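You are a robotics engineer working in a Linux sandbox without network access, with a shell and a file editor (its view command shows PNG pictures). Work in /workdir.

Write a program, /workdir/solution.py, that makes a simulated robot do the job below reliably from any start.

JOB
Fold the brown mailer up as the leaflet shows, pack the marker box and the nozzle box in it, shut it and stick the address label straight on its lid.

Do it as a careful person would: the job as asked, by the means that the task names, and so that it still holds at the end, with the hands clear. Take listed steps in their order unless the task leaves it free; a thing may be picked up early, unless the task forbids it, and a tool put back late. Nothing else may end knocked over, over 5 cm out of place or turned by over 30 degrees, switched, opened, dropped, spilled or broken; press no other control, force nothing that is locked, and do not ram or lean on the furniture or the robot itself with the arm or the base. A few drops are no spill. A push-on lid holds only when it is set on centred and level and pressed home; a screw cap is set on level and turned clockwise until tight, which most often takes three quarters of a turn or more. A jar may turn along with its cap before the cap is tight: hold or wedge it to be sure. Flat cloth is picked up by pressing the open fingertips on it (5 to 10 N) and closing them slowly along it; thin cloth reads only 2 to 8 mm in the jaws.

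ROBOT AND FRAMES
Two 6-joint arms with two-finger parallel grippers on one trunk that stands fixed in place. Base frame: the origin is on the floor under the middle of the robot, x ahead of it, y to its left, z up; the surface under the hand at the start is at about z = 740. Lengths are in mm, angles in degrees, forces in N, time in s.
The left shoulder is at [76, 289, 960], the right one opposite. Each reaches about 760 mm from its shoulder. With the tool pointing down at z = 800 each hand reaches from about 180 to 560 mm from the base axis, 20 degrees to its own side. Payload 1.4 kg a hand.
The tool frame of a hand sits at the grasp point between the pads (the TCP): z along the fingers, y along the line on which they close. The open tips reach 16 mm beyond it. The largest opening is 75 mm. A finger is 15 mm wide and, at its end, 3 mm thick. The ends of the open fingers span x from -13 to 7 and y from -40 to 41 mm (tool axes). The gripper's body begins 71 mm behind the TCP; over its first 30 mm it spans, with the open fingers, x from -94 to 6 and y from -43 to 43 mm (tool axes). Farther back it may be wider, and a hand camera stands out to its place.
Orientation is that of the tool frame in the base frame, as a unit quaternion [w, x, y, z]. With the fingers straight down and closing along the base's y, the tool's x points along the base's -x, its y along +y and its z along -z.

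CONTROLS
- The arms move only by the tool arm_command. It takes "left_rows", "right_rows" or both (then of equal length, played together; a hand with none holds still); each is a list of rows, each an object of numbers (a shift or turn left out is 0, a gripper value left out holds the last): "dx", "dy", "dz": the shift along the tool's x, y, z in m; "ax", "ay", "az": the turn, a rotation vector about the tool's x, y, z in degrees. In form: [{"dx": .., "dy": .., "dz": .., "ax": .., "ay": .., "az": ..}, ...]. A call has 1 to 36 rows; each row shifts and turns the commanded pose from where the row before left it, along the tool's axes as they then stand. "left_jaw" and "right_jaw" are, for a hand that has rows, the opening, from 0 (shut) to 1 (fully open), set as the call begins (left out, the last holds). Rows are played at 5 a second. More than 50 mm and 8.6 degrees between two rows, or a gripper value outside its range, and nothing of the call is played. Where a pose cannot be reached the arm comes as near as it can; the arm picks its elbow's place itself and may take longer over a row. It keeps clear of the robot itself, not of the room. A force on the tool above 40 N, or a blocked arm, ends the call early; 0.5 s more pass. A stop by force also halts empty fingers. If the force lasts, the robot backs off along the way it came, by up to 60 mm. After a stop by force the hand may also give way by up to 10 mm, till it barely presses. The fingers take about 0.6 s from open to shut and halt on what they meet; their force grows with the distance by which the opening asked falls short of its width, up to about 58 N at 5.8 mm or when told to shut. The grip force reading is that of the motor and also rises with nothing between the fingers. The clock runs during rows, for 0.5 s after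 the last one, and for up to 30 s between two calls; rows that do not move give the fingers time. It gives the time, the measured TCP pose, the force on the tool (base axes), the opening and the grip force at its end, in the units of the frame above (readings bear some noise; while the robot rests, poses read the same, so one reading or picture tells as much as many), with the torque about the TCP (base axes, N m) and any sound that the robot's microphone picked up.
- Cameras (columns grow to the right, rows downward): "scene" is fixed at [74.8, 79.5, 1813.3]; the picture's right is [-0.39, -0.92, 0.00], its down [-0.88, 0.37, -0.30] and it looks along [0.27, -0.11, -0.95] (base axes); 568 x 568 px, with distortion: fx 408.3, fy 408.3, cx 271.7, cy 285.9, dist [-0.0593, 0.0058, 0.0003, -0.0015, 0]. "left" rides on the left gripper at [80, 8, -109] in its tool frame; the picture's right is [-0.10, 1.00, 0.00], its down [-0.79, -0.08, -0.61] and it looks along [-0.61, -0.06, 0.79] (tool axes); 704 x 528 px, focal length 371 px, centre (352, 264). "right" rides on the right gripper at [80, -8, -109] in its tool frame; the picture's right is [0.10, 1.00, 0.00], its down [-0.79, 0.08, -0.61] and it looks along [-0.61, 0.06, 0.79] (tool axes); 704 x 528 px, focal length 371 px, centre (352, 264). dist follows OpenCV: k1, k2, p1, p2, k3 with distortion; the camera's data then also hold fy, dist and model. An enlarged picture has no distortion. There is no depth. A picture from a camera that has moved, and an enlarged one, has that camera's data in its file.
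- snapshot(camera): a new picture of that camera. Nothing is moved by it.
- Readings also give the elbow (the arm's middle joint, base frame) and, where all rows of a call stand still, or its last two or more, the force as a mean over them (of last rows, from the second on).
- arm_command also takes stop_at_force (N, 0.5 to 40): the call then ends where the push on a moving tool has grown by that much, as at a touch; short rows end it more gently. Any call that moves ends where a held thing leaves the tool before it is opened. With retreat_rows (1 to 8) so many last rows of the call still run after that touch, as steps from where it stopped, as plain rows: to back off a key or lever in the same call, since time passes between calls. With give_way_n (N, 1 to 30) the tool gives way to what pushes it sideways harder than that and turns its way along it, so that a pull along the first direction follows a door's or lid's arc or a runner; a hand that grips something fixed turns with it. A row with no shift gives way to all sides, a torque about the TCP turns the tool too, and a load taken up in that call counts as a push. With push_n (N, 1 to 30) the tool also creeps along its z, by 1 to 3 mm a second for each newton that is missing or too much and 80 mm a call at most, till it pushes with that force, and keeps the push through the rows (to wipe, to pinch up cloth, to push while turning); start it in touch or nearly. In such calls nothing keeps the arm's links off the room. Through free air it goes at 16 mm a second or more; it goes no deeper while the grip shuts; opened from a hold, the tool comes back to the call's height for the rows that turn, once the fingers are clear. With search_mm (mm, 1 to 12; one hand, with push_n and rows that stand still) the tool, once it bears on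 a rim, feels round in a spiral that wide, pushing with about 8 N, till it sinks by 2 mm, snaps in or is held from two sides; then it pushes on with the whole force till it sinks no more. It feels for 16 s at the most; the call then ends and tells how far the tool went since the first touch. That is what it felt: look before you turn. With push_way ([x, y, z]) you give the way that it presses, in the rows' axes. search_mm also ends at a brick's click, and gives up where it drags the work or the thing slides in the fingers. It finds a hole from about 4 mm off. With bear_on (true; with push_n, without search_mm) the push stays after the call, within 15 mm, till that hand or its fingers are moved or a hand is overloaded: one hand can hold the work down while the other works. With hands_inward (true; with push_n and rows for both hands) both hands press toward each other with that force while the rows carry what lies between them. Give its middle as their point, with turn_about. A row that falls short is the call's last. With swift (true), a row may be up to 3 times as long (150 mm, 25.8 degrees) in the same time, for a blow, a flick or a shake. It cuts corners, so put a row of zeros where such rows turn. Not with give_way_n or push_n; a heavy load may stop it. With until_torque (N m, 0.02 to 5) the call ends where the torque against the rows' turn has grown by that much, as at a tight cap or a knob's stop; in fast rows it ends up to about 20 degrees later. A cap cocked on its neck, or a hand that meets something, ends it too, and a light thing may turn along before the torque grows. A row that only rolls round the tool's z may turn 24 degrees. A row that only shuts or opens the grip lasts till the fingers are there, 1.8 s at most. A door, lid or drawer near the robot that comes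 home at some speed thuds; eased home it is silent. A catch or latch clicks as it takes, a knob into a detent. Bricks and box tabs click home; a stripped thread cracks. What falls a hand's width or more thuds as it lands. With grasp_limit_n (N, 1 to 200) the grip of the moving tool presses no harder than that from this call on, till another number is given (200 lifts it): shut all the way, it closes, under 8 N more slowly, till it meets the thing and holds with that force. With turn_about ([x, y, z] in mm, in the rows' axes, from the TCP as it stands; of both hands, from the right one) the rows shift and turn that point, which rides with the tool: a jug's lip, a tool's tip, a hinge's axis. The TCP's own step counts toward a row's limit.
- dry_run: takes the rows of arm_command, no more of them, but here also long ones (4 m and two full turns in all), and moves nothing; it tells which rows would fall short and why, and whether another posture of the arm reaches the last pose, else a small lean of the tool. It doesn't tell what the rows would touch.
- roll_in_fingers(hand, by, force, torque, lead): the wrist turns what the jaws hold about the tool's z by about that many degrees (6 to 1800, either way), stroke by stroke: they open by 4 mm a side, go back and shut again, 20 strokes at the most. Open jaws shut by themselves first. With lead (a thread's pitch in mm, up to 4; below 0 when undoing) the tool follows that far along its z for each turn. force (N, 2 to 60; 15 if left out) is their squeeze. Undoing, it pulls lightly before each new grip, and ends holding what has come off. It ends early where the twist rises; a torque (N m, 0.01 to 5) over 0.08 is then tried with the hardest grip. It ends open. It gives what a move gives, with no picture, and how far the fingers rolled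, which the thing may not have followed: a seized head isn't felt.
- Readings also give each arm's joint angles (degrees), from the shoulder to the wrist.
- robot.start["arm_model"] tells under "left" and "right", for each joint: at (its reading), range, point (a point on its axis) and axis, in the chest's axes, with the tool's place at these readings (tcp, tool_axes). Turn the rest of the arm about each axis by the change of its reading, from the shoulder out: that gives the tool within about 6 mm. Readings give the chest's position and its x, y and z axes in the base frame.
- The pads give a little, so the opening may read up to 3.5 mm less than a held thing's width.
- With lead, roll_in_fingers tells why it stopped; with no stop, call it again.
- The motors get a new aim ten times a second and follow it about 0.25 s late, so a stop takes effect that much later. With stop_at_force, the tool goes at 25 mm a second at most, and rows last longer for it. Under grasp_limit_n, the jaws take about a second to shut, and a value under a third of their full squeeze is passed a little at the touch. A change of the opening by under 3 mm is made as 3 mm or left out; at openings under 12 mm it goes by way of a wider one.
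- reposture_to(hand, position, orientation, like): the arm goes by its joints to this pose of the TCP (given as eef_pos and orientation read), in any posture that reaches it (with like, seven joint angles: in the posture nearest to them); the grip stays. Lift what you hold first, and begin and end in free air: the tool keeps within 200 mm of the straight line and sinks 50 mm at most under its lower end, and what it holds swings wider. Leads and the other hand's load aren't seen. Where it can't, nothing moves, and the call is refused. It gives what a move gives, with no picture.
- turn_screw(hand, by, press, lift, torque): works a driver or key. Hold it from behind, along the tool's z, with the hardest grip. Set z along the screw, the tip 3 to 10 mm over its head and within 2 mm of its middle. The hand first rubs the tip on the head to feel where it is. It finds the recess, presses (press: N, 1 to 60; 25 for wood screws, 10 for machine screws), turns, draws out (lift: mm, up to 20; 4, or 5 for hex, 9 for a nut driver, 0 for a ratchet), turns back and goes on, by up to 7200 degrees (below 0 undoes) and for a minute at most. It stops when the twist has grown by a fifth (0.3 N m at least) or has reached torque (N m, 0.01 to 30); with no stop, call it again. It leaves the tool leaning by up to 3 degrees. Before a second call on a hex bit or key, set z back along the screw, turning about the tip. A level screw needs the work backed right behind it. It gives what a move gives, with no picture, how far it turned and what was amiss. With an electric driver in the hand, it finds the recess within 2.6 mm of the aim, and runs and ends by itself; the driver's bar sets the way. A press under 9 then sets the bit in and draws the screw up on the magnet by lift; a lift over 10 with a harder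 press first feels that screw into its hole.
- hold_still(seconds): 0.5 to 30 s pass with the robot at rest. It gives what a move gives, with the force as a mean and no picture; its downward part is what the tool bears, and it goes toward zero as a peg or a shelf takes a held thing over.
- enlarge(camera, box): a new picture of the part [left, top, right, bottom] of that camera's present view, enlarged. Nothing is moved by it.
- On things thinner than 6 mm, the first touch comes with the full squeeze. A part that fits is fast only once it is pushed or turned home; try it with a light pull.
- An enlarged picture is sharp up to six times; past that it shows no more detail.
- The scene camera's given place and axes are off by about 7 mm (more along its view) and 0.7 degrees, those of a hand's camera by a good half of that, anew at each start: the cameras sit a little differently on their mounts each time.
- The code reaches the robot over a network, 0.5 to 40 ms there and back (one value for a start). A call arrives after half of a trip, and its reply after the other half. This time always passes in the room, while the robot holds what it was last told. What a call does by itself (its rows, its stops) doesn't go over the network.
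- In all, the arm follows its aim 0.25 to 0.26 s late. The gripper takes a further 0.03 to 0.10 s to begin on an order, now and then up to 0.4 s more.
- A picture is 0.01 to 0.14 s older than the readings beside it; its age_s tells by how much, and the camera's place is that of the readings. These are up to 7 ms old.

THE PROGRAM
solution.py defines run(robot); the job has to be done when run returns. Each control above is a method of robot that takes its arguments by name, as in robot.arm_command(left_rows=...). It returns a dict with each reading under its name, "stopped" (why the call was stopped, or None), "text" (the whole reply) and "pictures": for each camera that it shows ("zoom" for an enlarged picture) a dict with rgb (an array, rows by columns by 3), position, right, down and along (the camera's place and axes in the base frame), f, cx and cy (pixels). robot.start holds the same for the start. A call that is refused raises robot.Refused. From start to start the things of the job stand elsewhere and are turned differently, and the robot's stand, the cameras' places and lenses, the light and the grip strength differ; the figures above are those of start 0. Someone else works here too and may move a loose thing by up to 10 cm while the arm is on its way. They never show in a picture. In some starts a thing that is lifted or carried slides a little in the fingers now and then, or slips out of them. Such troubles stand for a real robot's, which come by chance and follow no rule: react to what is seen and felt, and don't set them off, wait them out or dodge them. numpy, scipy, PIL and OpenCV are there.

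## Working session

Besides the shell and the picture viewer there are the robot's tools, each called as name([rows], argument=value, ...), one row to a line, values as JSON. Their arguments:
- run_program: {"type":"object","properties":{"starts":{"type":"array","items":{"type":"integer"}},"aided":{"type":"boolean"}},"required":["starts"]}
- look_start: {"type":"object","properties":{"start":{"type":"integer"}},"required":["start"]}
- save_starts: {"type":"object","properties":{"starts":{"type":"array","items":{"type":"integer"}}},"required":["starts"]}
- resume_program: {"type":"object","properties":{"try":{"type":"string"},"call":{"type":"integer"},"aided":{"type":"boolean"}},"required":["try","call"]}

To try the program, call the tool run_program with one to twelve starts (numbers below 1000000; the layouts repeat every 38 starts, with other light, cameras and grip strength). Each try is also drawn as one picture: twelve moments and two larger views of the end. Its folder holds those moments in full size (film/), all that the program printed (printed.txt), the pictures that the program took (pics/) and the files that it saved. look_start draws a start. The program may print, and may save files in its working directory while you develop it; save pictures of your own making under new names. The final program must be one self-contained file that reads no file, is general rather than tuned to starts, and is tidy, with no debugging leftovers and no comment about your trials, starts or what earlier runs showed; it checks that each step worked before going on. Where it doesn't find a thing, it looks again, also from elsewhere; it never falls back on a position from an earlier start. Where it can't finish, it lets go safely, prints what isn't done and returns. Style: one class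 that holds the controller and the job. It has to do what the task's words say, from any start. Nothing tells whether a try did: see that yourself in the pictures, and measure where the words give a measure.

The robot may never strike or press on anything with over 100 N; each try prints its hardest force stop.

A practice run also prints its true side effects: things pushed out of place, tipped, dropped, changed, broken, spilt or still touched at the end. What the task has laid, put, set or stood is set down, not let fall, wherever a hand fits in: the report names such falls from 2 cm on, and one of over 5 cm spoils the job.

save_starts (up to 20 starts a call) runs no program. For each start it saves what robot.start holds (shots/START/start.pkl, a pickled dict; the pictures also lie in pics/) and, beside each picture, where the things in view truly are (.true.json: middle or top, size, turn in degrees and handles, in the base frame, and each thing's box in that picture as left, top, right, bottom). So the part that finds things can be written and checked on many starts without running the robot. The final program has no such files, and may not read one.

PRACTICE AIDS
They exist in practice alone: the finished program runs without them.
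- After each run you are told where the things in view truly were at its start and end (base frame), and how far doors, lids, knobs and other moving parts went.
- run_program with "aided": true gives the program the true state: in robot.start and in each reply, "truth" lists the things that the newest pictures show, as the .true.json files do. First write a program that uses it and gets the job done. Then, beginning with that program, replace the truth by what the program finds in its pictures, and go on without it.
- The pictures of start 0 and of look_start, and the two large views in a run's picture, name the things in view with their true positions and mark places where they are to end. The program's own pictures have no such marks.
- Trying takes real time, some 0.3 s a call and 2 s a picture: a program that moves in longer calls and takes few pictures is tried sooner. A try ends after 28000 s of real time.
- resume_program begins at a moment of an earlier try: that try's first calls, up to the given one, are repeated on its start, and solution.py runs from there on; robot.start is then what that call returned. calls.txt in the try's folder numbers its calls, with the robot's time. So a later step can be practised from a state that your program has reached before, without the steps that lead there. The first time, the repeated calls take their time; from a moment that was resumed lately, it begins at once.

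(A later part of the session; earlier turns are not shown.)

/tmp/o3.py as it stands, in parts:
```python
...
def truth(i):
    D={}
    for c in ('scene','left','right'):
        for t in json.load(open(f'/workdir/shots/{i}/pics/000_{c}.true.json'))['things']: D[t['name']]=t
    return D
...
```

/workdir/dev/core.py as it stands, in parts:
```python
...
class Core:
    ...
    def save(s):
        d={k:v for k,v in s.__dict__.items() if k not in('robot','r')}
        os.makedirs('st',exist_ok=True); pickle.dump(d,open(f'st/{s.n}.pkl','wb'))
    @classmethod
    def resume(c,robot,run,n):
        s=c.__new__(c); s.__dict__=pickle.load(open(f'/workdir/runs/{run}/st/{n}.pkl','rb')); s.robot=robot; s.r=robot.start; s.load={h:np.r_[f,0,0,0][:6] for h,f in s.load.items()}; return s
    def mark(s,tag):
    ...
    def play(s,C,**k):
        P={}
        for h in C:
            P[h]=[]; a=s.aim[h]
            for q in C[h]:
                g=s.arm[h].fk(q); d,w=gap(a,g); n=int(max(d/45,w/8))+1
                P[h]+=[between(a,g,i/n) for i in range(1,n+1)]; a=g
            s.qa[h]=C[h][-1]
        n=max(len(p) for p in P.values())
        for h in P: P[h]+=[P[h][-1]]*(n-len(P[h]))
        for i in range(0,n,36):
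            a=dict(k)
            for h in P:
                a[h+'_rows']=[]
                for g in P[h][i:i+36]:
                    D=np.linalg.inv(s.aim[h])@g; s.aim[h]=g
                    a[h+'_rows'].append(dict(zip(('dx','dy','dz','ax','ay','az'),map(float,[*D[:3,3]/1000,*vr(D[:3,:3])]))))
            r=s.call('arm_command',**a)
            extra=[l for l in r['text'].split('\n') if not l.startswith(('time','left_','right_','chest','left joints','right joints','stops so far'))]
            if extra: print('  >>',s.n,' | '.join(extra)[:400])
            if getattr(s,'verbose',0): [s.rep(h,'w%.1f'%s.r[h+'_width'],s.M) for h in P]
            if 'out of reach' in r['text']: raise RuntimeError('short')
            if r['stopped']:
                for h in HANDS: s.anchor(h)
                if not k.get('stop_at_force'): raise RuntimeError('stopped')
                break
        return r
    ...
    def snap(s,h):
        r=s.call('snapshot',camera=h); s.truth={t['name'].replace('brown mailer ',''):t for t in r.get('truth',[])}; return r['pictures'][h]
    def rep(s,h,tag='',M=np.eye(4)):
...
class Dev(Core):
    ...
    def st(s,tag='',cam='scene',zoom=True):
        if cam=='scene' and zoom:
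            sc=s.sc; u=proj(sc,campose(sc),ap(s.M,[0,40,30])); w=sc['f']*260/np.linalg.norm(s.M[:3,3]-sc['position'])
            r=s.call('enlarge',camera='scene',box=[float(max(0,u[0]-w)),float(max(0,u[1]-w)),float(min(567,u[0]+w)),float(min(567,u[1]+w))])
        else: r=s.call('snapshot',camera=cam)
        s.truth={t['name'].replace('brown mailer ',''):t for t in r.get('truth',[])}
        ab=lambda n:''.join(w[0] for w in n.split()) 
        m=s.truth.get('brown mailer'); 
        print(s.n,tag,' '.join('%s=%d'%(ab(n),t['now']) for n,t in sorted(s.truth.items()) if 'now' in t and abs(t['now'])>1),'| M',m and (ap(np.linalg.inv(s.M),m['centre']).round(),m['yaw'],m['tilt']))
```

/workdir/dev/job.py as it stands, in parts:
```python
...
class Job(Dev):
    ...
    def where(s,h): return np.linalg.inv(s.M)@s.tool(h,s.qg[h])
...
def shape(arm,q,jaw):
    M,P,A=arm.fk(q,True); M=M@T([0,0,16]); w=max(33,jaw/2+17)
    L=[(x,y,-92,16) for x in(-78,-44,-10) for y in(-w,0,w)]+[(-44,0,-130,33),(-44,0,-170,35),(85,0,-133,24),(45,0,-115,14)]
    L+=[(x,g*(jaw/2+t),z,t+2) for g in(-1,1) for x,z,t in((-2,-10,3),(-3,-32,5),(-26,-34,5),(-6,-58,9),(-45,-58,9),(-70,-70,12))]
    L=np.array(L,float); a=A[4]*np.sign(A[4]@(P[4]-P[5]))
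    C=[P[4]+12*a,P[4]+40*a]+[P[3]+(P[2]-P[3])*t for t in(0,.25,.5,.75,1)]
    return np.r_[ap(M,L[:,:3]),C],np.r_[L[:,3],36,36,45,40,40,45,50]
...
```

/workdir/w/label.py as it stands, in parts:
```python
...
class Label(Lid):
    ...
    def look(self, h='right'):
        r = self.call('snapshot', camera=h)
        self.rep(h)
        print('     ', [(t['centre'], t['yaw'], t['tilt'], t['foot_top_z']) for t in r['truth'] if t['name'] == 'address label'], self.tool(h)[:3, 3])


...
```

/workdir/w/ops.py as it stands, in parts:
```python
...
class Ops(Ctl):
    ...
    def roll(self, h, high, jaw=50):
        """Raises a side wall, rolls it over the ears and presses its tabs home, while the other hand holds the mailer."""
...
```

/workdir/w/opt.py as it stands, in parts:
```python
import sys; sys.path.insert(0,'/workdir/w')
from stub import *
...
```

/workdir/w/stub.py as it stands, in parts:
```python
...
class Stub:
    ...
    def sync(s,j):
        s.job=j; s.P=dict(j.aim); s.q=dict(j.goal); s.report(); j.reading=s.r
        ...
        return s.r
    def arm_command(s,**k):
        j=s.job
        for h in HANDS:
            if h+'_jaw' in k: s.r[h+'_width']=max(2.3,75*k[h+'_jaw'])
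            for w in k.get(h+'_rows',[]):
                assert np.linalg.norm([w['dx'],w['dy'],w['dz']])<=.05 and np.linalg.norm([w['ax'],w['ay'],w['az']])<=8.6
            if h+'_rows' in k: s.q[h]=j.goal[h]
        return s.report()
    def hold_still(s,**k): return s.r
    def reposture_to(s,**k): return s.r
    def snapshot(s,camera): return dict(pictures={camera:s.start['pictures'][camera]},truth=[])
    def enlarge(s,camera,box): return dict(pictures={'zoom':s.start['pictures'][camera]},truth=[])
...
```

View /tmp/m.png

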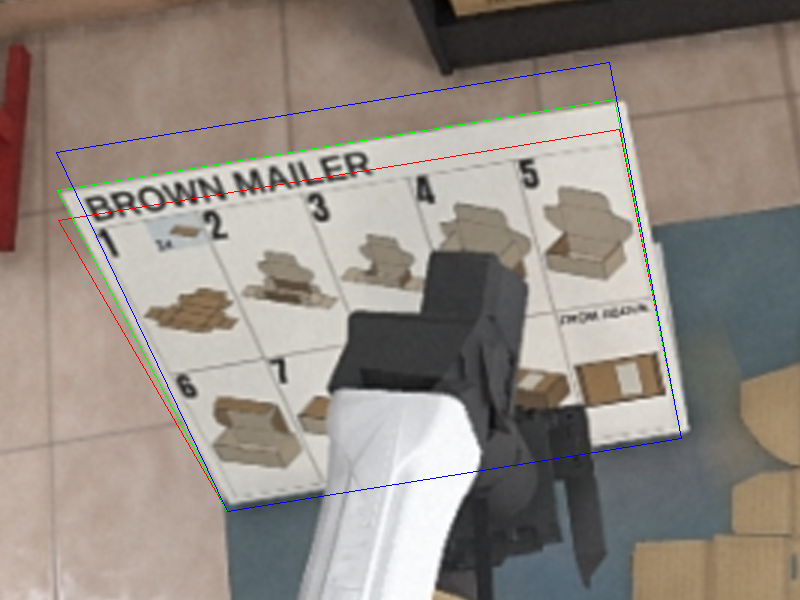

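```bash
cd /workdir/w; cat > geo.py <<'E'
import re
from types import SimpleNamespace

import cv2
import numpy as np
from scipy.ndimage import map_coordinates
from scipy.optimize import least_squares
from scipy.spatial.transform import Rotation

X, Y, Z = np.eye(3)
O = np.zeros(3)
FREE = np.zeros(6)                               # no force and no moment
HANDS = ('left', 'right')
SIDE = {'left': -1, 'right': 1}
OTHER = {'left': 'right', 'right': 'left'}
TABLE = 740.
MID = 1.4                                        # half the card's thickness
STIFF = np.array([80, 80, 80, 10, 10, 10.])      # joint stiffness, N m / rad
DEAD = np.array([.24, .75, .55, .38, .38, .36])  # joint friction as a lag, degrees
HOME = np.array([0, 30, 90, 40, 90, 0.])


# ---- geometry (mm, degrees)

def unit(v):
    v = np.asarray(v, float)
    return v / np.linalg.norm(v, axis=-1, keepdims=True)


def rot(v):
    """Rotation matrix of a rotation vector."""
    return cv2.Rodrigues(np.radians(np.asarray(v, float)))[0]


def rotvec(R):
    return np.degrees(Rotation.from_matrix(R).as_rotvec())


def pose(p, R=np.eye(3)):
    M = np.eye(4)
    M[:3, :3], M[:3, 3] = R, p
    return M


def nudge(d):
    """The pose of a shift d[:3] and a turn d[3:6]."""
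    return pose(d[:3], rot(d[3:6]))


def flat(x, y, yaw, z=TABLE):
    return pose([x, y, z], rot(Z * yaw))


def yaw_of(M):
    return np.degrees(np.arctan2(M[1, 0], M[0, 0]))


def inv(M):
    return pose(-M[:3, 3] @ M[:3, :3], M[:3, :3].T)


def put(M, P):
    """Points P of the frame M, in that frame's parent."""
    return np.asarray(P, float) @ M[:3, :3].T + M[:3, 3]


def between(A, B, t):
    return pose(A[:3, 3] + (B[:3, 3] - A[:3, 3]) * t, A[:3, :3] @ rot(t * rotvec(A[:3, :3].T @ B[:3, :3])))


def gap(A, B):
    return np.linalg.norm(A[:3, 3] - B[:3, 3]), np.linalg.norm(rotvec(A[:3, :3].T @ B[:3, :3]))


def frame(z, x):
    z = unit(z)
    x = unit(x - z * (x @ z))
    return np.c_[x, np.cross(z, x), z]


def tilt(camera, *leans):
    """Fingers down with the camera toward `camera`, then swung (toward, degrees) by each lean in turn."""
    R = frame(-Z, camera)
    for toward, degrees in leans:
        R = rot(unit(np.cross(-Z, toward)) * degrees) @ R
    return R


def heading(degrees):
    return rot(Z * degrees) @ X


def swung(u, angle, along, inward=0.):
    """A vector in a flap that points along u when flat and is raised by `angle`."""
    c, s = np.cos(np.radians(angle)), np.sin(np.radians(angle))
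    return along * (u * c + Z * s) + inward * (Z * c - u * s)


def box_gap(centres, radii, box):
    """Least distance from spheres (last axis) to a box given as (pose, half sizes)."""
    M, half = box
    d = np.abs((centres - M[:3, 3]) @ M[:3, :3]) - half
    return (np.linalg.norm(np.maximum(d, 0), axis=-1) + np.minimum(d.max(-1), 0) - radii).min(-1)


# ---- an arm; its tool frame is taken at the fingertips

TIP = pose([0, 0, 16.])
PLATFORM = pose([0, 0, 820]), np.array([160, 440, 74])


def arm_of(model, chest):
    used = [0, 1, 3, 4, 5, 6]
    points = put(chest, np.array(model['point'])[used])
    axes = unit(model['axis'][:2] + model['axis'][3:]) @ chest[:3, :3].T
    U, _, V = np.linalg.svd(np.array(model['tool_axes']).T)
    twists = np.zeros((6, 4, 4))
    for W, p, a in zip(twists, points, axes):
        W[:3, :3], W[:3, 3] = np.cross(np.eye(3), a), np.cross(p, a)
    return SimpleNamespace(zero=np.array(model['at'])[used], range=np.array(model['range'])[used], points=points,
                           axes=axes, twists=twists, tool=chest @ pose(model['tcp'], U @ V) @ TIP)


def chain(arm, q):
    """Tool pose, and a point and the direction of each joint's axis; q may hold many postures."""
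    a = np.radians(q - arm.zero)[..., None, None]
    M = np.eye(4) + np.sin(a) * arm.twists + (1 - np.cos(a)) * (arm.twists @ arm.twists)
    for i in range(1, 6):
        M[..., i, :, :] = M[..., i - 1, :, :] @ M[..., i, :, :]
    R = M[..., :3, :3]
    return M[..., 5, :, :] @ arm.tool, (R @ arm.points[..., None])[..., 0] + M[..., :3, 3], (R @ arm.axes[..., None])[..., 0]


def fk(arm, q):
    return chain(arm, q)[0]


def ik(arm, G, q, margin=4):
    """The posture nearest to q for the tool pose G, and how far it falls short."""
    weight = np.array([1, 1, 1, 3, 3, 3.])
    for _ in range(50):
        M, P, A = chain(arm, q)
        e = np.r_[G[:3, 3] - M[:3, 3], rotvec(G[:3, :3] @ M[:3, :3].T)] * weight
        if np.abs(e).max() < .03:
            break
        J = np.r_[np.radians(np.cross(A, M[:3, 3] - P)).T, A.T] * weight[:, None]
        step = np.linalg.solve(J.T @ J + .1 * np.eye(6), J.T @ e)
        last, q = q, np.clip(q + step * min(1, 20 / np.abs(step).max()), arm.range[:, 0] + margin, arm.range[:, 1] - margin)
        if np.abs(q - last).max() < 1e-3:
            break
    return q, np.linalg.norm(e)


def yielding(arm, q, load):
    """How far the soft joints give way under a force and moment (N, N mm) at the fingertips."""
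    M, P, A = chain(arm, q)
    return np.degrees((np.cross(A, M[:3, 3] - P) @ load[:3] + A @ load[3:]) / 1000 / STIFF)


def bulk(arm, q, jaw):
    """Centres and radii of spheres that fill the hand, the wrist, the forearm and the upper arm."""
    M, P, A = chain(arm, q)
    wide = max(33, jaw / 2 + 17)
    hand = [(x, y, -92, 16) for x in (-78, -44, -10) for y in (-wide, 0, wide)]
    hand += [(-44, 0, -130, 33), (-44, 0, -170, 35), (85, 0, -133, 22), (45, 0, -115, 12)]
    finger = ((0, 1, -6, 6), (-6, 2, -20, 9), (-2, 4, -38, 8), (-23, 4, -38, 8),
              (-5, 9, -58, 11), (-26, 9, -58, 11), (-45, 9, -58, 11), (-70, 12, -70, 13))
    hand = np.array(hand + [(x, g * (jaw / 2 + y), z, r) for g in (-1, 1) for x, y, z, r in finger], float)
    shoulder, elbow, wrist = P[..., 1:2, :], P[..., 2:3, :], P[..., 3:4, :]
    motor = A[..., 4:5, :] * np.sign(arm.axes[4] @ (arm.points[4] - arm.points[5]))
    steps = np.linspace(0, 1, 5)[:, None]
    centres = [hand[:, :3] @ np.swapaxes(M[..., :3, :3], -1, -2) + M[..., None, :3, 3], P[..., 4:5, :] + motor * np.array([[12], [40]]),
               wrist + (elbow - wrist) * steps, elbow + (shoulder - elbow) * steps[1:4]]
    return np.concatenate(centres, -2), np.r_[hand[:, 3], 36, 36, 45, 40, 40, 45, 50, 45, 40, 40]


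# ---- the things

def slab(outline, low, high, step=5):
    """A flat body: its corners, its bounding box, and points along its lower and upper rim with their directions."""
    corners = np.array([[(x, y, z) for x, y in outline] for z in (low, high)], float)
    sides = np.roll(corners[0], -1, 0) - corners[0]
    counts = (np.linalg.norm(sides, axis=1) / step).astype(int)
    rim = np.array([a + side * (i + .5) / n for a, side, n in zip(corners[0], sides, counts) for i in range(n)])
    least, most = corners.min((0, 1)), corners.max((0, 1))
    return SimpleNamespace(corners=corners.reshape(-1, 3), centre=pose((least + most) / 2), half=(most - least) / 2,
                           rim=np.array([rim, rim + (high - low) * Z]), along=np.repeat(unit(sides), counts, 0))


def block(x, y, z, step=4):
    return slab([(x / 2, -y / 2), (x / 2, y / 2), (-x / 2, y / 2), (-x / 2, -y / 2)], -z / 2, z / 2, step)


def blank():
    """The mailer's panels. X runs to the right and Y toward the lid, from the middle of the bottom's underside."""
    def panel(parent, hinge, out, outline):
        return SimpleNamespace(parent=parent, out=out, hinge=out * hinge + MID * Z, **vars(slab(outline, 0, 2 * MID)))

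    def whole(half):
        return half + [(-x, y) for x, y in half[::-1]]

    panels = {'bottom': panel(None, 0, X, whole([(93.2, -56.4), (93.2, 56.4)])),
              'front wall': panel('bottom', 56.4, -Y, whole([(3, -111), (9, -115), (12, -121.2), (89.9, -121.2), (89.9, -56.4)])),
              'back wall': panel('bottom', 56.4, Y, whole([(89.9, 56.4), (89.9, 121.5)])),
              'lid': panel('back wall', 121.5, Y, whole([(82.3, 121.5), (82.3, 231)])),
              'tuck flap': panel('lid', 231, Y, whole([(77.5, 231), (77.5, 272), (75.5, 280), (72, 285), (65, 290), (57, 291)]))}
    ear = [(89.9, 59.5), (138, 59.5), (142, 64), (142, 103), (117, 117.5), (89.9, 119)]
    inner = [(228, 17), (230.7, 21), (230.7, 38), (228, 42), (228, 51), (165.1, 53.7)]
    sides = {'front ear': ('front wall', 89.9, [(x, -y) for x, y in ear]),
             'back ear': ('back wall', 89.9, ear),
             'outer wall': ('bottom', 93.2, [(93.2, -57.3), (158.3, -57.3), (158.3, 57.3), (93.2, 57.3)]),
             'wall top': ('outer wall', 158.3, [(158.3, -54), (165.1, -53.7), (165.1, 53.7), (158.3, 54)]),
             'inner wall': ('wall top', 165.1, inner + [(x, -y) for x, y in inner[::-1]]),
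             'wing': ('lid', 82.3, [(82.3, 125), (96, 128), (108, 135), (120, 146), (129, 157), (138, 171), (138, 205), (82.3, 225.5)])}
    for side, g in SIDE.items():
        for name, (parent, hinge, outline) in sides.items():
            parent = f'{side} {parent}' if parent in sides else parent
            panels[f'{side} {name}'] = panel(parent, hinge, g * X, [(g * x, y) for x, y in outline])
    return panels


PANELS = blank()
BOXES = ('marker box', 'nozzle box')
# Each other thing: the height of its frame, and its bodies in that frame.
SHAPES = {'marker box': (TABLE + 18, [(np.eye(4), block(135, 48, 20))]),
          'nozzle box': (TABLE + 18, [(np.eye(4), block(75, 46, 20))]),
          'board': (TABLE + 4, [(np.eye(4), block(200, 170, 8))]),
          'label': (TABLE + 75, [(np.eye(4), block(50, 85, .2, 2))]),
          'feeder': (TABLE + 75, [(pose([0, 41, -38]), block(120, 118, 74))]),
          'leaflet': (TABLE, [(pose([0, 80, 133], rot(X * 59)), block(420, 310, 4, 12)), (pose([0, 95, 2]), block(420, 190, 4, 12))])}


def folded(M, angles):
    """The frame of each panel, for a mailer at M with these hinge angles."""
    frames = {None: M}
    for name, panel in PANELS.items():
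        R = rot(np.array([panel.out[1], -panel.out[0], 0]) * angles.get(name, 0))
        frames[name] = frames[panel.parent] @ pose(panel.hinge - R @ panel.hinge, R)
    del frames[None]
    return frames


def bodies(name, M, angles=None):
    """The (frame, slab) pairs that make up a thing at M."""
    if name == 'mailer':
        return [(F, PANELS[n]) for n, F in folded(M, angles).items()]
    return [(M @ F, body) for F, body in SHAPES[name][1]]


def corners_of(parts):
    return np.concatenate([put(F, body.corners) for F, body in parts])


def rims_of(parts):
    return np.concatenate([put(F, body.rim) for F, body in parts], 1)


# ---- pictures

def project(view, P):
    """Pixels of points, and pixels per mm at each."""
    Q = (P - view.C[:3, 3]) @ view.C[:3, :3]
    scale = view.f / np.maximum(Q[..., 2], 10)
    return Q[..., :2] * scale[..., None] + view.centre, scale


def sample(image, u, outside=0):
    return map_coordinates(image, [u[..., 1], u[..., 0]], order=1, cval=outside)


def silhouette(shape, parts, pixels):
    mask = np.zeros(shape, 'u1')
    for F, body in parts:
        hull = cv2.convexHull((np.clip(pixels(put(F, body.corners)), -2e4, 2e4) * 8).round().astype('i4'))
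        cv2.fillConvexPoly(mask, hull, 1, shift=3)
    return mask


def likeness(rgb, name):
    """How much each pixel looks like the thing: about 1 on it and 0 on what lies round it."""
    r, g, b = cv2.GaussianBlur(rgb.astype('f4'), (0, 0), .8).transpose(2, 0, 1)
    light = r + g + b + 40
    warm = (r - b) / light
    if name == 'mailer':
        return np.clip(warm / .16, -.6, 1.25)
    if name in BOXES:
        colour = (warm - .2) / .14 if name == 'marker box' else ((g - r) / light - .05) / .12
        return np.clip(np.maximum(colour, 3.4 - 5 * light / np.median(light)), 0, 1)
    return np.clip((np.minimum(np.minimum(r, g), b) - 90) / 110, -.3, 1.3)
E
cat > ctl.py <<'E'
from geo import *


class Ctl:
    def __init__(self, robot):
        self.robot, self.reading, self.heard = robot, robot.start, ''
        chest = pose(self.reading['chest position'], np.array(self.reading['chest axes']).T)
        self.arm = {h: arm_of(self.reading['arm_model'][h], chest) for h in HANDS}
        self.offset = {h: np.zeros(6) for h in HANDS}            # what the joint readings lack
        self.shift = {h: np.zeros(3) for h in HANDS}             # error in the place of each arm
        self.mount = {c: np.zeros(6) for c in (*HANDS, 'scene')}  # error in the pose of each camera
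        self.jaw = {h: 75. for h in HANDS}
        self.aim, self.sent, self.goal, self.way, self.load = {}, {}, {}, {}, {}
        self.adrift = {h: False for h in HANDS}
        for h in HANDS:
            self.anchor(h)
        self.lens = {c: self.view(c, self.reading['pictures'][c]) for c in self.mount}
        self.where, self.angles = {}, {n: 0. for n in PANELS}
        self.random = np.random.default_rng(0)

    # ---- readings

    @property
    def M(self):
        return self.where['mailer']

    def call(self, name, **arguments):
        reply = getattr(self.robot, name)(**arguments)
        if 'left_eef_pos' in reply:
            self.reading = reply
            self.heard += ' '.join(re.findall(r'heard: (.*)', reply['text']))
        return reply

    def read(self, h):
        w, *v = self.reading[h + '_orientation']
        return pose(self.reading[h + '_eef_pos'], Rotation.from_quat([*v, w]).as_matrix()) @ TIP

    def joints(self, h):
        return ik(self.arm[h], self.read(h), np.delete(self.reading[h + '_joint angles'], 2), -5)[0]

    def tool(self, h, q=None):
        """Where the fingertips truly are at these joint readings (the present ones if left out)."""
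        return pose(self.shift[h]) @ fk(self.arm[h], (self.joints(h) if q is None else q) + self.offset[h])

    def meant(self, h):
        """The pose that the hand was last sent to, in the mailer's frame."""
        return inv(self.M) @ self.tool(h, self.goal[h])

    def at(self, h):
        return inv(self.M) @ self.tool(h)

    def anchor(self, h):
        self.aim[h], self.sent[h] = self.read(h), self.joints(h)
        self.goal[h], self.way[h], self.load[h] = self.sent[h].copy(), np.zeros(6), FREE

    # ---- planning

    def solve(self, h, G, q=None):
        """Joint readings that put the fingertips at G, or None."""
        for seed in (self.goal[h], HOME) if q is None else (q,):
            q, short = ik(self.arm[h], pose(-self.shift[h]) @ G, seed + self.offset[h])
            if short < 3:
                return q - self.offset[h]
        return None

    def spheres(self, h, q, jaw):
        centres, radii = bulk(self.arm[h], q + self.offset[h], jaw)
        return centres + self.shift[h], radii

    def parts(self, *names):
        return [part for name in names if name in self.where for part in bodies(name, self.where[name], self.angles)]

    def clearance(self, h, q, jaw, touching=()):
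        """Free room round the arm in each posture; `touching` names what it may come close to."""
        centres, radii = self.spheres(h, q, jaw)
        g = OTHER[h]
        others, sizes = self.spheres(g, self.goal[g], self.jaw[g])
        room = (np.linalg.norm(centres[..., None, :] - others, axis=-1) - sizes - radii[:, None]).min((-1, -2))
        room = np.minimum(room, (centres[..., 2] - radii).min(-1) - TABLE)
        for box in [PLATFORM] + [(F @ body.centre, body.half) for F, body in self.parts(*(n for n in self.where if n not in touching))]:
            room = np.minimum(room, box_gap(centres, radii, box))
        return room

    def route(self, h, end, jaw, touching=()):
        """Postures from the present one to `end` that keep clear of everything known."""
        start = self.goal[h]
        need = min(20, *(self.clearance(h, np.array([start, end]), jaw, touching) - 2))
        t = np.linspace(0, 1, 31)
        bumps = np.sin(np.pi * t[:, None] * [1, 2, 3])
        line = start + t[:, None] * (end - start)
        wanted = np.minimum(20, need + 150 * np.minimum(t, 1 - t))
        if (self.clearance(h, line, jaw, touching) > wanted - 1).all():
            return line
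        low, high = self.arm[h].range.T + np.array([[3], [-3]]) - self.offset[h]
        best = np.zeros((3, 6))
        for attempt in range(40):
            tries = best + self.random.normal(size=(24, 3, 6)) * np.array([[12], [7], [4]]) * self.random.random((24, 1, 1))
            tries[0] = best
            paths = np.clip(line + bumps @ tries, np.minimum(low, line), np.maximum(high, line))
            lack = np.maximum(wanted - self.clearance(h, paths, jaw, touching), 0)
            pick = np.argmin(lack.sum(1) + lack.max(1) + .02 * np.abs(tries).sum((1, 2)))
            best = tries[pick]
            if lack[pick].max() < (1 if attempt < 25 else 8):
                return paths[pick]
        raise RuntimeError(f'no clear way for the {h} hand')

    # ---- moving

    def place(self, p, R, force=O, moment=O):
        """A waypoint given in the mailer's frame: fingertip pose, and the force and moment to exert there."""
        return self.M @ pose(p, R), np.r_[self.M[:3, :3] @ force, self.M[:3, :3] @ moment]

    def rows(self, h, poses):
        """Rows that take the hand's aim through the poses, and for each row the pose that it heads for."""
        rows, heads = [], []
        for k, B in enumerate(poses):
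            A = self.aim[h]
            far, turn = gap(A @ inv(TIP), B @ inv(TIP))
            n = int(max(far / 44, turn / 8)) + 1
            if len(rows) + n > 36:
                break
            for i in range(1, n + 1):
                G = between(A, B, i / n)
                D = TIP @ inv(self.aim[h]) @ G @ inv(TIP)
                rows.append(dict(zip(('dx', 'dy', 'dz', 'ax', 'ay', 'az'), map(float, [*D[:3, 3] / 1000, *rotvec(D[:3, :3])]))))
                heads.append(k)
                self.aim[h] = G
        return rows, heads

    def play(self, h, postures, **options):
        """Sends the hand through the postures. A flap that parts from the fingers only interrupts it."""
        poses, g = list(fk(self.arm[h], np.array(postures))), OTHER[h]
        for _ in range(12):
            rows, heads = self.rows(h, poses)
            reply = self.call('arm_command', **{h + '_rows': rows, h + '_jaw': self.jaw[h] / 75}, **options)
            stopped = reply['stopped'] or ''
            if 'left the tool' in stopped:
                held = self.aim[g]
                for hand in HANDS:
                    self.aim[hand], self.adrift[hand] = self.read(hand), True
                self.call('arm_command', **{g + '_rows': self.rows(g, [held])[0]})
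                row = re.search(r'row (\d+)', stopped)
                poses = poses[heads[min(int(row[1]), len(heads)) - 1] if row else 0:]
            elif stopped or 'out of reach' in reply['text']:
                break
            else:
                poses = poses[heads[-1] + 1:]
                if not poses:
                    self.sent[h] = postures[-1]
                    return
        for hand in HANDS if stopped else (h,):
            self.anchor(hand)
            self.adrift[hand] = True
        raise RuntimeError(f"the {h} arm was stopped: {stopped or 'out of reach'}")

    def follow(self, h, path, **options):
        """Plays (posture, load) pairs, leading each joint by what the load and its friction hold back."""
        arm, postures = self.arm[h], []
        last = self.goal[h] + yielding(arm, self.goal[h], self.load[h])
        for q, load in path:
            lead = q + yielding(arm, q, load)
            self.way[h] = np.clip(self.way[h] + (lead - last) / .1, -1, 1)
            postures.append(lead + DEAD * self.way[h])
            last, self.goal[h], self.load[h] = lead, q, load
        self.play(h, postures, **options)

    def move(self, h, waypoints, step=20, turn=6, **options):
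        """Straight lines through the waypoints, at most `step` mm and `turn` degrees a row."""
        q, load, path = self.goal[h], self.load[h], []
        A = self.tool(h, q)
        for B, wanted in waypoints:
            far, angle = gap(A, B)
            change = np.linalg.norm((wanted - load) * [1, 1, 1, .01, .01, .01])
            n = int(max(far / step, angle / turn, change / step * 5) - .01) + 1
            for i in range(1, n + 1):
                q = self.solve(h, between(A, B, i / n), q)
                if q is None:
                    raise RuntimeError(f'the {h} hand cannot reach {B[:3, 3].round()}')
                path.append((q, load + (wanted - load) * i / n))
            A, load = B, wanted
        self.follow(h, path, **options)

    def travel(self, h, waypoint, jaw=None, touching=()):
        """Goes to a pose through free air, round whatever is in the way."""
        end = self.solve(h, waypoint[0])
        if end is None:
            raise RuntimeError(f'the {h} hand cannot reach {waypoint[0][:3, 3].round()}')
        jaw = self.jaw[h] if jaw is None else jaw
        path = self.route(h, end, max(jaw, self.jaw[h]), touching)
        run = np.r_[0, np.cumsum(np.abs(np.diff(path, axis=0) * [1.5, 1.3, 1.3, 1, 1, .8]).max(1))] + np.linspace(0, 1e-6, len(path))
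        marks = np.linspace(0, run[-1], int(run[-1] / 6) + 2)[1:]
        self.jaw[h] = jaw
        self.follow(h, [(q, FREE) for q in np.array([np.interp(marks, run, joint) for joint in path.T]).T])
        if self.adrift[h]:
            self.realign(h)

    def realign(self, h):
        """After a stop the robot's aim is not quite known: names it outright."""
        G = self.aim[h] @ inv(TIP)
        self.call('reposture_to', hand=h, position=G[:3, 3].tolist(), orientation=np.roll(Rotation.from_matrix(G[:3, :3]).as_quat(), 1).tolist())
        self.adrift[h] = False

    def grip(self, h, jaw, limit=200):
        self.jaw[h] = jaw
        self.play(h, [self.sent[h]] * 4, grasp_limit_n=limit)
        return self.reading[h + '_width']

    def settle(self, h, within=1.):
        """Nudges the joints past their friction till the fingertips are where they were sent."""
        for _ in range(4):
            q = self.joints(h)
            if gap(self.tool(h, q), self.tool(h, self.goal[h]))[0] < within:
                return
            error = self.goal[h] - q
            moving = np.abs(error) > .04
            taut = (self.sent[h] - q) * np.sign(error) > .7 * DEAD
            self.way[h] = np.where(moving, np.sign(error), self.way[h])
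            self.play(h, [np.where(moving, np.where(taut, self.sent[h] + error, self.goal[h] + .8 * DEAD * np.sign(error)), self.sent[h])])

    def wait(self, seconds):
        self.call('hold_still', seconds=seconds)

    def lift(self, h, by=40, way=Z):
        """Takes the load off, then draws the hand away."""
        G = self.meant(h)
        self.move(h, [self.place(G[:3, 3] + way * d, G[:3, :3]) for d in (2, by)])

    def park(self, h):
        g = SIDE[h]
        self.travel(h, (pose([290, -g * 400, 930], tilt(unit([-1, -g * .7, 0]))), FREE), 75)
E
cat > eye.py <<'E'
from ctl import *


class Eye(Ctl):
    # ---- seeing

    def view(self, camera, picture):
        """A picture with its camera's pose on what carries it, and that carrier's joint readings."""
        U, _, V = np.linalg.svd(np.c_[picture['right'], picture['down'], picture['along']])
        given, fixed = pose(picture['position'], U @ V), camera == 'scene'
        view = SimpleNamespace(camera=camera, rgb=picture['rgb'], f=picture['f'], centre=np.array([picture['cx'], picture['cy']]),
                               seat=given if fixed else inv(self.read(camera)) @ given, q=None if fixed else self.joints(camera))
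        view.C = self.eye(view, view.q)
        return view

    def eye(self, view, q):
        """The true pose of a view's camera when its arm reads q."""
        error = self.mount[view.camera]
        seat = pose(view.seat[:3, 3] + error[:3], rot(error[3:]) @ view.seat[:3, :3])
        return seat if q is None else self.tool(view.camera, q) @ seat

    def hide(self, view, names=()):
        """Marks what the arms and the named things cover in a view."""
        view.hidden = silhouette(view.rgb.shape[:2], self.parts(*names), lambda P: project(view, P)[0])
        view.hidden = cv2.dilate(view.hidden, np.ones((9, 9), 'u1'))
        for h in HANDS:
            centres, radii = self.spheres(h, self.joints(h), self.reading[h + '_width'])
            for u, scale, r in zip(*project(view, centres), radii):
                if scale * r < .45 * view.f:
                    cv2.circle(view.hidden, u.round().astype(int).tolist(), int(scale * (1.2 * r + 4)), 1, -1)
        return view

    def shoot(self, camera, points=None, names=()):
        """A new picture; that of the scene camera is enlarged to the points."""
        if camera != 'scene':
            return self.hide(self.view(camera, self.call('snapshot', camera=camera)['pictures'][camera]), names)
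        u, size = project(self.lens[camera], points)[0], len(self.lens[camera].rgb)
        half = np.clip(np.ptp(u, axis=0).max() / 2 + 12, 45, size / 2)
        middle = np.clip((u.min(0) + u.max(0)) / 2, half, size - half)
        return self.hide(self.view(camera, self.call('enlarge', camera=camera, box=[*map(float, middle - half), *map(float, middle + half)])['pictures']['zoom']), names)

    def views(self, name, cameras=('scene', *HANDS), margin=25):
        """New pictures from those cameras that have the thing in sight."""
        parts, views = self.parts(name), []
        others = [n for n in self.where if n != name] if name == 'mailer' else []
        for camera in cameras:
            lens = SimpleNamespace(**vars(self.lens[camera]))
            lens.C = self.eye(lens, None if camera == 'scene' else self.joints(camera))
            if len(self.contour(self.hide(lens, others), parts)[0]) > 15:
                points = corners_of(parts)
                views.append(self.shoot(camera, np.r_[points + margin, points - margin, points + margin * (X - Y), points - margin * (X - Y)], others))
        return views

    def contour(self, view, parts):
        """The rim points (level, index) that bound a thing's silhouette in a view, and the way out of it at each."""
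        P, along = rims_of(parts), np.concatenate([body.along @ F[:3, :3].T for F, body in parts])
        out = unit(np.cross(along, P[0] - view.C[:3, 3]) + 1e-9)
        out = np.array([-out, out]) * np.where((out * (P[1] - P[0])).sum(-1) < 0, -1, 1)[:, None]
        u, scale = project(view, P)
        mask = silhouette(view.rgb.shape[:2], parts, lambda Q: project(view, Q)[0]) | view.hidden
        clear = (sample(view.hidden, u, 1) == 0) & (scale < view.f / 30)
        for far in (.3, 3):
            clear &= sample(mask, project(view, P + out * (far + 1.5 / scale)[..., None])[0], 1) == 0
        level, index = np.nonzero(clear)
        return level, index, out[level, index]

    def fit(self, views, name, M, spread, hinges=None, reaches=(14, 9, 6, 4, 2.5, 2)):
        """Moves a thing's model, within `spread` and the hinges' spreads, till its silhouette meets the pictures' edges."""
        hinges = hinges or {}
        images, prior = [likeness(view.rgb, name) for view in views], np.r_[spread, list(hinges.values())] ** -2.

        def state(x):
            return M @ nudge(x), {**self.angles, **{n: self.angles[n] + d for n, d in zip(hinges, x[6:])}}

        x = np.zeros(len(prior))
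        for reach in reaches:
            parts = bodies(name, *state(x))
            P = rims_of(parts)
            slopes = np.array([(rims_of(bodies(name, *state(x + .05 * e))) - P) / .05 for e in np.eye(len(x))])
            J, misses, shown = [np.zeros((0, len(x)))], [np.zeros(0)], 0
            for view, image in zip(views, images):
                level, index, out = self.contour(view, parts)
                points = P[level, index]
                steps = np.maximum(reach / 14, .4 / project(view, points)[1])[:, None] * np.arange(-17, 18)
                u = project(view, points[:, None] + out[:, None] * steps[..., None])[0]
                values, covered = np.cumsum(sample(image, u), 1), np.cumsum(sample(view.hidden, u, 1), 1)
                edges = (2 * values[:, 4:-4] - values[:, :-8] - values[:, 8:]) / 4 * (covered[:, 8:] == covered[:, :-8])
                peak = np.clip((edges * (1 - np.linspace(-.6, .6, edges.shape[1]) ** 2)).argmax(1), 1, edges.shape[1] - 2)
                a, b, c = (edges[np.arange(len(peak)), peak + k] for k in (-1, 0, 1))
                miss = (peak - 12.5 + np.clip((a - c) / (2 * (a - 2 * b + c) - 1e-6), -1, 1)) * steps[:, 18]
                J.append((slopes[:, level, index] * out).sum(-1).T[b > .14])
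                misses.append(miss[b > .14])
                shown += len(index)
            J, misses, d = np.concatenate(J), np.concatenate(misses), np.zeros(len(x))
            for _ in range(5):
                rest = misses - J @ d
                weight = 1 / (1 + (rest / max(.9, reach / 4)) ** 2) / 6
                known = J.T @ (J * weight[:, None]) + np.diag(prior)
                d = np.linalg.solve(known, J.T @ (weight * misses) - prior * x)
            x = x + d
        met = np.sum(np.abs(rest) < 1.8)
        return SimpleNamespace(M=state(x)[0], angles=state(x)[1], met=met, share=met / max(shown, 1), cov=np.linalg.inv(known))

    def search(self, views, name, middle, span, yaws, z=None, cell=4):
        """The pose within `span` of `middle` where a thing's silhouette stands out best in the pictures."""
        z = (TABLE if name == 'mailer' else SHAPES[name][0]) if z is None else z
        size = np.linalg.norm(corners_of(bodies(name, np.eye(4), self.angles)), axis=1).max()
        k, (m, n) = int(1.15 * size / cell) + 8, (np.ones(2) * span / cell).astype(int)
        grid = np.stack(np.meshgrid(np.arange(-m - k, m + k + 1) * cell + middle[0], np.arange(-n - k, n + k + 1) * cell + middle[1], z, indexing='ij'), -1)[:, :, 0]
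        tops = []
        for view in views:
            u = project(view, grid)[0]
            seen = (sample(view.hidden, u, 1) == 0).astype('f4')
            tops.append((seen, seen * sample(likeness(view.rgb, name), u)))
        best = []
        for yaw in yaws:
            sums, parts = np.zeros((2, 2, 2 * m + 1, 2 * n + 1)), bodies(name, flat(*middle[:2], yaw, z), self.angles)
            for view, top in zip(views, tops):
                eye = view.C[:3, 3]
                inside = silhouette((2 * k + 1,) * 2, parts, lambda P: ((eye + (P - eye) * (eye[2] - z) / np.maximum(eye[2] - P[:, 2:], 20))[:, 1::-1] - middle[1::-1]) / cell + k)
                ring = cv2.dilate(inside, np.ones((9, 9), 'u1')) - inside
                sums += [[cv2.matchTemplate(image, (mask / max(mask.sum(), 1)).astype('f4'), cv2.TM_CCORR) for image in top] for mask in (inside, ring)]
            means = sums[:, 1] / (sums[:, 0] + 1e-3)
            score = (means[0] - means[1]) * np.sqrt(np.clip(sums[:, 0].min(0) / .8, 0, 1))
            i, j = np.unravel_index(score.argmax(), score.shape)
            best.append((score[i, j], middle[0] + (i - m) * cell, middle[1] + (j - n) * cell, yaw))
        score, *found = max(best)
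        return flat(*found, z), score

    def vantages(self, h, point, count, far=(170, 330)):
        """Postures, as unlike each other as may be, in which the hand's camera looks at the point."""
        q = self.random.uniform([-95, -10, 20, -50, 50, -108], [95, 100, 150, 80, 130, 108], (60000, 6))
        tools = self.tool(h, q)
        seen = np.einsum('nji,nj->ni', tools[:, :3, :3], point - tools[:, :3, 3])
        Q = put(inv(self.lens[h].seat), seen)
        q = q[(tools[:, 2, 2] < -.6) & (Q[:, 2] > far[0]) & (Q[:, 2] < far[1]) & (np.abs(Q[:, 0]) < .4 * Q[:, 2]) &
              (np.abs(Q[:, 1] / Q[:, 2] + .28) < .22) & (np.abs(tools[:, 1, 3] - point[1]) < 200)]
        q = q[self.clearance(h, q, 75) > 45]
        chosen = []
        while len(chosen) < min(count, len(q)):
            apart = [np.linalg.norm((q - p) * [1, 1, 1, 1, 1.5, .7], axis=1) for p in chosen or [q.mean(0)]]
            chosen.append(q[np.min(apart, 0).argmax() if chosen else apart[0].argmin()])
        return sorted(chosen, key=lambda p: p[5])
E
cat > dev.py <<'E'
import os, pickle, sys, time
from geo import *
np.set_printoptions(precision=1,suppress=True,linewidth=170)
class Dev:
    n=0; truth={}
    def call(s,name,**k):
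        r=super().call(name,**k); s.n+=1
        extra=[l for l in r.get('text','').split('\n') if not l.startswith(('time','left_','right_','chest','left joints','right joints','stops so far'))]
        if extra and name in('arm_command','hold_still','reposture_to'): print('  >>',s.n,' | '.join(extra)[:200])
        if name in('snapshot','enlarge'): s.truth={**s.truth,**{t['name'].replace('brown mailer ','').replace('lid wing','wing'):t for t in r.get('truth',[])}}
        return r
    def save(s):
        os.makedirs('st',exist_ok=True); pickle.dump({k:v for k,v in s.__dict__.items() if k not in('robot',)},open(f'st/{s.n}.pkl','wb'))
    def mark(s,tag): s.wait(.5); s.save(); print('== MARK',tag,s.n)
    @classmethod
    def resume(c,robot,run,n):
        s=c.__new__(c); s.__dict__=pickle.load(open(f'/workdir/runs/{run}/st/{n}.pkl','rb')); s.robot=robot; s.reading=robot.start
        if type(robot).__name__=='Stub': robot.sync(s)
        return s
E
cat > ../solution.py <<'E'
import sys; sys.path.insert(0,'/workdir/w')
from eye import *
from dev import *
class Job(Dev,Eye): pass
def run(robot):
    t0=time.time(); s=Job(robot); D=dict(start=robot.start,views=[])
    for h in HANDS: s.park(h)
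    D['whole']=[s.shoot('scene',np.array([(x,y,740.) for x in(150,750) for y in(-620,620)]))]+[s.shoot(h) for h in HANDS]
    m=s.truth['brown mailer']; s.where['mailer']=flat(*m['centre'][:2],m['yaw']); x,y=m['centre'][:2]
    s.where['leaflet']=flat(x+170,y+350,-90)
    if 'address label' in s.truth: m=s.truth['address label']; s.where['feeder']=flat(*m['centre'][:2],m['yaw'],815)
    D['scene']=s.views('mailer',['scene'])
    for h in HANDS:
        for q in s.vantages(h,put(s.M,[0,0,0]),10):
            s.travel(h,(s.tool(h,q),FREE)); s.wait(.5)
            v=s.shoot(h); v.way=s.way[h].copy(); v.sent=s.sent[h]; D['views'].append(v)
        s.park(h)
    D['truth']=s.truth; D['job']={k:v for k,v in s.__dict__.items() if k!='robot'}
    pickle.dump(D,open('cal.pkl','wb')); print('real',time.time()-t0,'cpu',time.process_time(),len(D['views']))
E
python - <<'E'
import sys,pickle,time; sys.path.insert(0,'/workdir/w')
from eye import *
np.set_printoptions(precision=1,suppress=True,linewidth=170)
class R: pass
r=R(); r.start=pickle.load(open('/workdir/shots/5/start.pkl','rb')); print(type(r.start['arm_model']['left']['axis']))
s=Eye(r); s.where['mailer']=flat(365,-44,-100)
for h in HANDS:
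    t=time.time(); V=s.vantages(h,s.M[:3,3],10); print(time.time()-t)
    for q in V: print(q,s.tool(h,q)[:3,3])
for c in s.lens:
    v=s.hide(s.lens[c]); t=time.time(); M,sc=s.search([v],'mailer',np.array([400,-50]),250,range(-135,-44,4)); t1=time.time(); f=s.fit([v],'mailer',M,[20,20,20,5,5,5]); print(c,M[:3,3],yaw_of(M),sc,t1-t,'|',f.M[:3,3],yaw_of(f.M),f.met,f.share,time.time()-t1)
E
```

```text
<class 'list'>
0.36197400093078613
[  33.9   61.5   47.2   78.    59.7 -101.3] [429.5 -14.1 811.4]
[ 70.6  56.5  54.5  74.8 120.5 -95.9] [ 340.3 -103.5  865.3]
[ 35.4  11.7 126.7   6.5  64.  -84.3] [383.3  20.  862.8]
[ 66.6  21.5 119.3   3.8 127.3 -48.5] [348.1 -21.8 874.8]
[ 51.9  63.6  39.   75.8  78.5 -12.3] [330.1 -88.9 826.9]
[36.  28.6 94.8 50.6 87.   1.2] [350.4  75.4 847.7]
[ 18.8  20.4 136.9 -11.5  51.3  69.2] [349.6  46.6 838.3]
[30.7 61.3 53.5 74.8 56.6 81.7] [385.2 -51.9 840.4]
[ 39.3   1.4 113.8  54.2  86.9  95.6] [277.4  52.5 925.7]
[ 60.6  41.2  86.1  45.1 123.2 105.3] [346.4 -78.1 811.9]
0.27441954612731934
[  17.2   44.5   75.5   55.8   55.  -106.7] [495.3 -92.2 831.5]
[  67.1   19.   116.    24.1  124.9 -106.4] [345.3  18.  897.1]
[  27.3   -0.5  144.8   -8.8   67.  -101. ] [398.3 -90.6 881.6]
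[ 43.4  30.9  79.6  66.2  96.9 -90.8] [411.2 -58.6 907.7]
[36.3 15.  98.4 59.1 74.9 12.5] [289.8 -60.9 922.1]
[ -2.7  13.1 115.   71.6  53.1  79.3] [ 302.9 -167.6  933.5]
[ 61.8  24.3  95.4  74.7 118.3  81. ] [244.5 -57.8 885.8]
[ 35.   -6.2 134.1  39.8  97.3  88.2] [ 274.1 -125.1  864.8]
[29.  52.7 48.8 77.3 72.9 92.2] [441.1  20.3 894.9]
[ 17.4  -5.7 149.1  -1.5  54.7  92.7] [315.2 -72.3 908.3]
left [368. -54. 740.] -99.0 0.6089745112934806 0.41587352752685547 | [360.5 -47.4 750. ] -100.95786010205629 113 1.0 0.04650163650512695
right [372. -30. 740.] -99.0 0.46500997926454585 0.3875555992126465 | [375.4 -40.3 759. ] -102.32513784677823 108 0.9152542372881356 0.04536080360412598
scene [368. -50. 740.] -99.0 0.8861091441302533 0.3903467655181885 | [361.2 -48.7 757.5] -100.21390653098291 279 0.9620689655172414 0.053936004638671875
```

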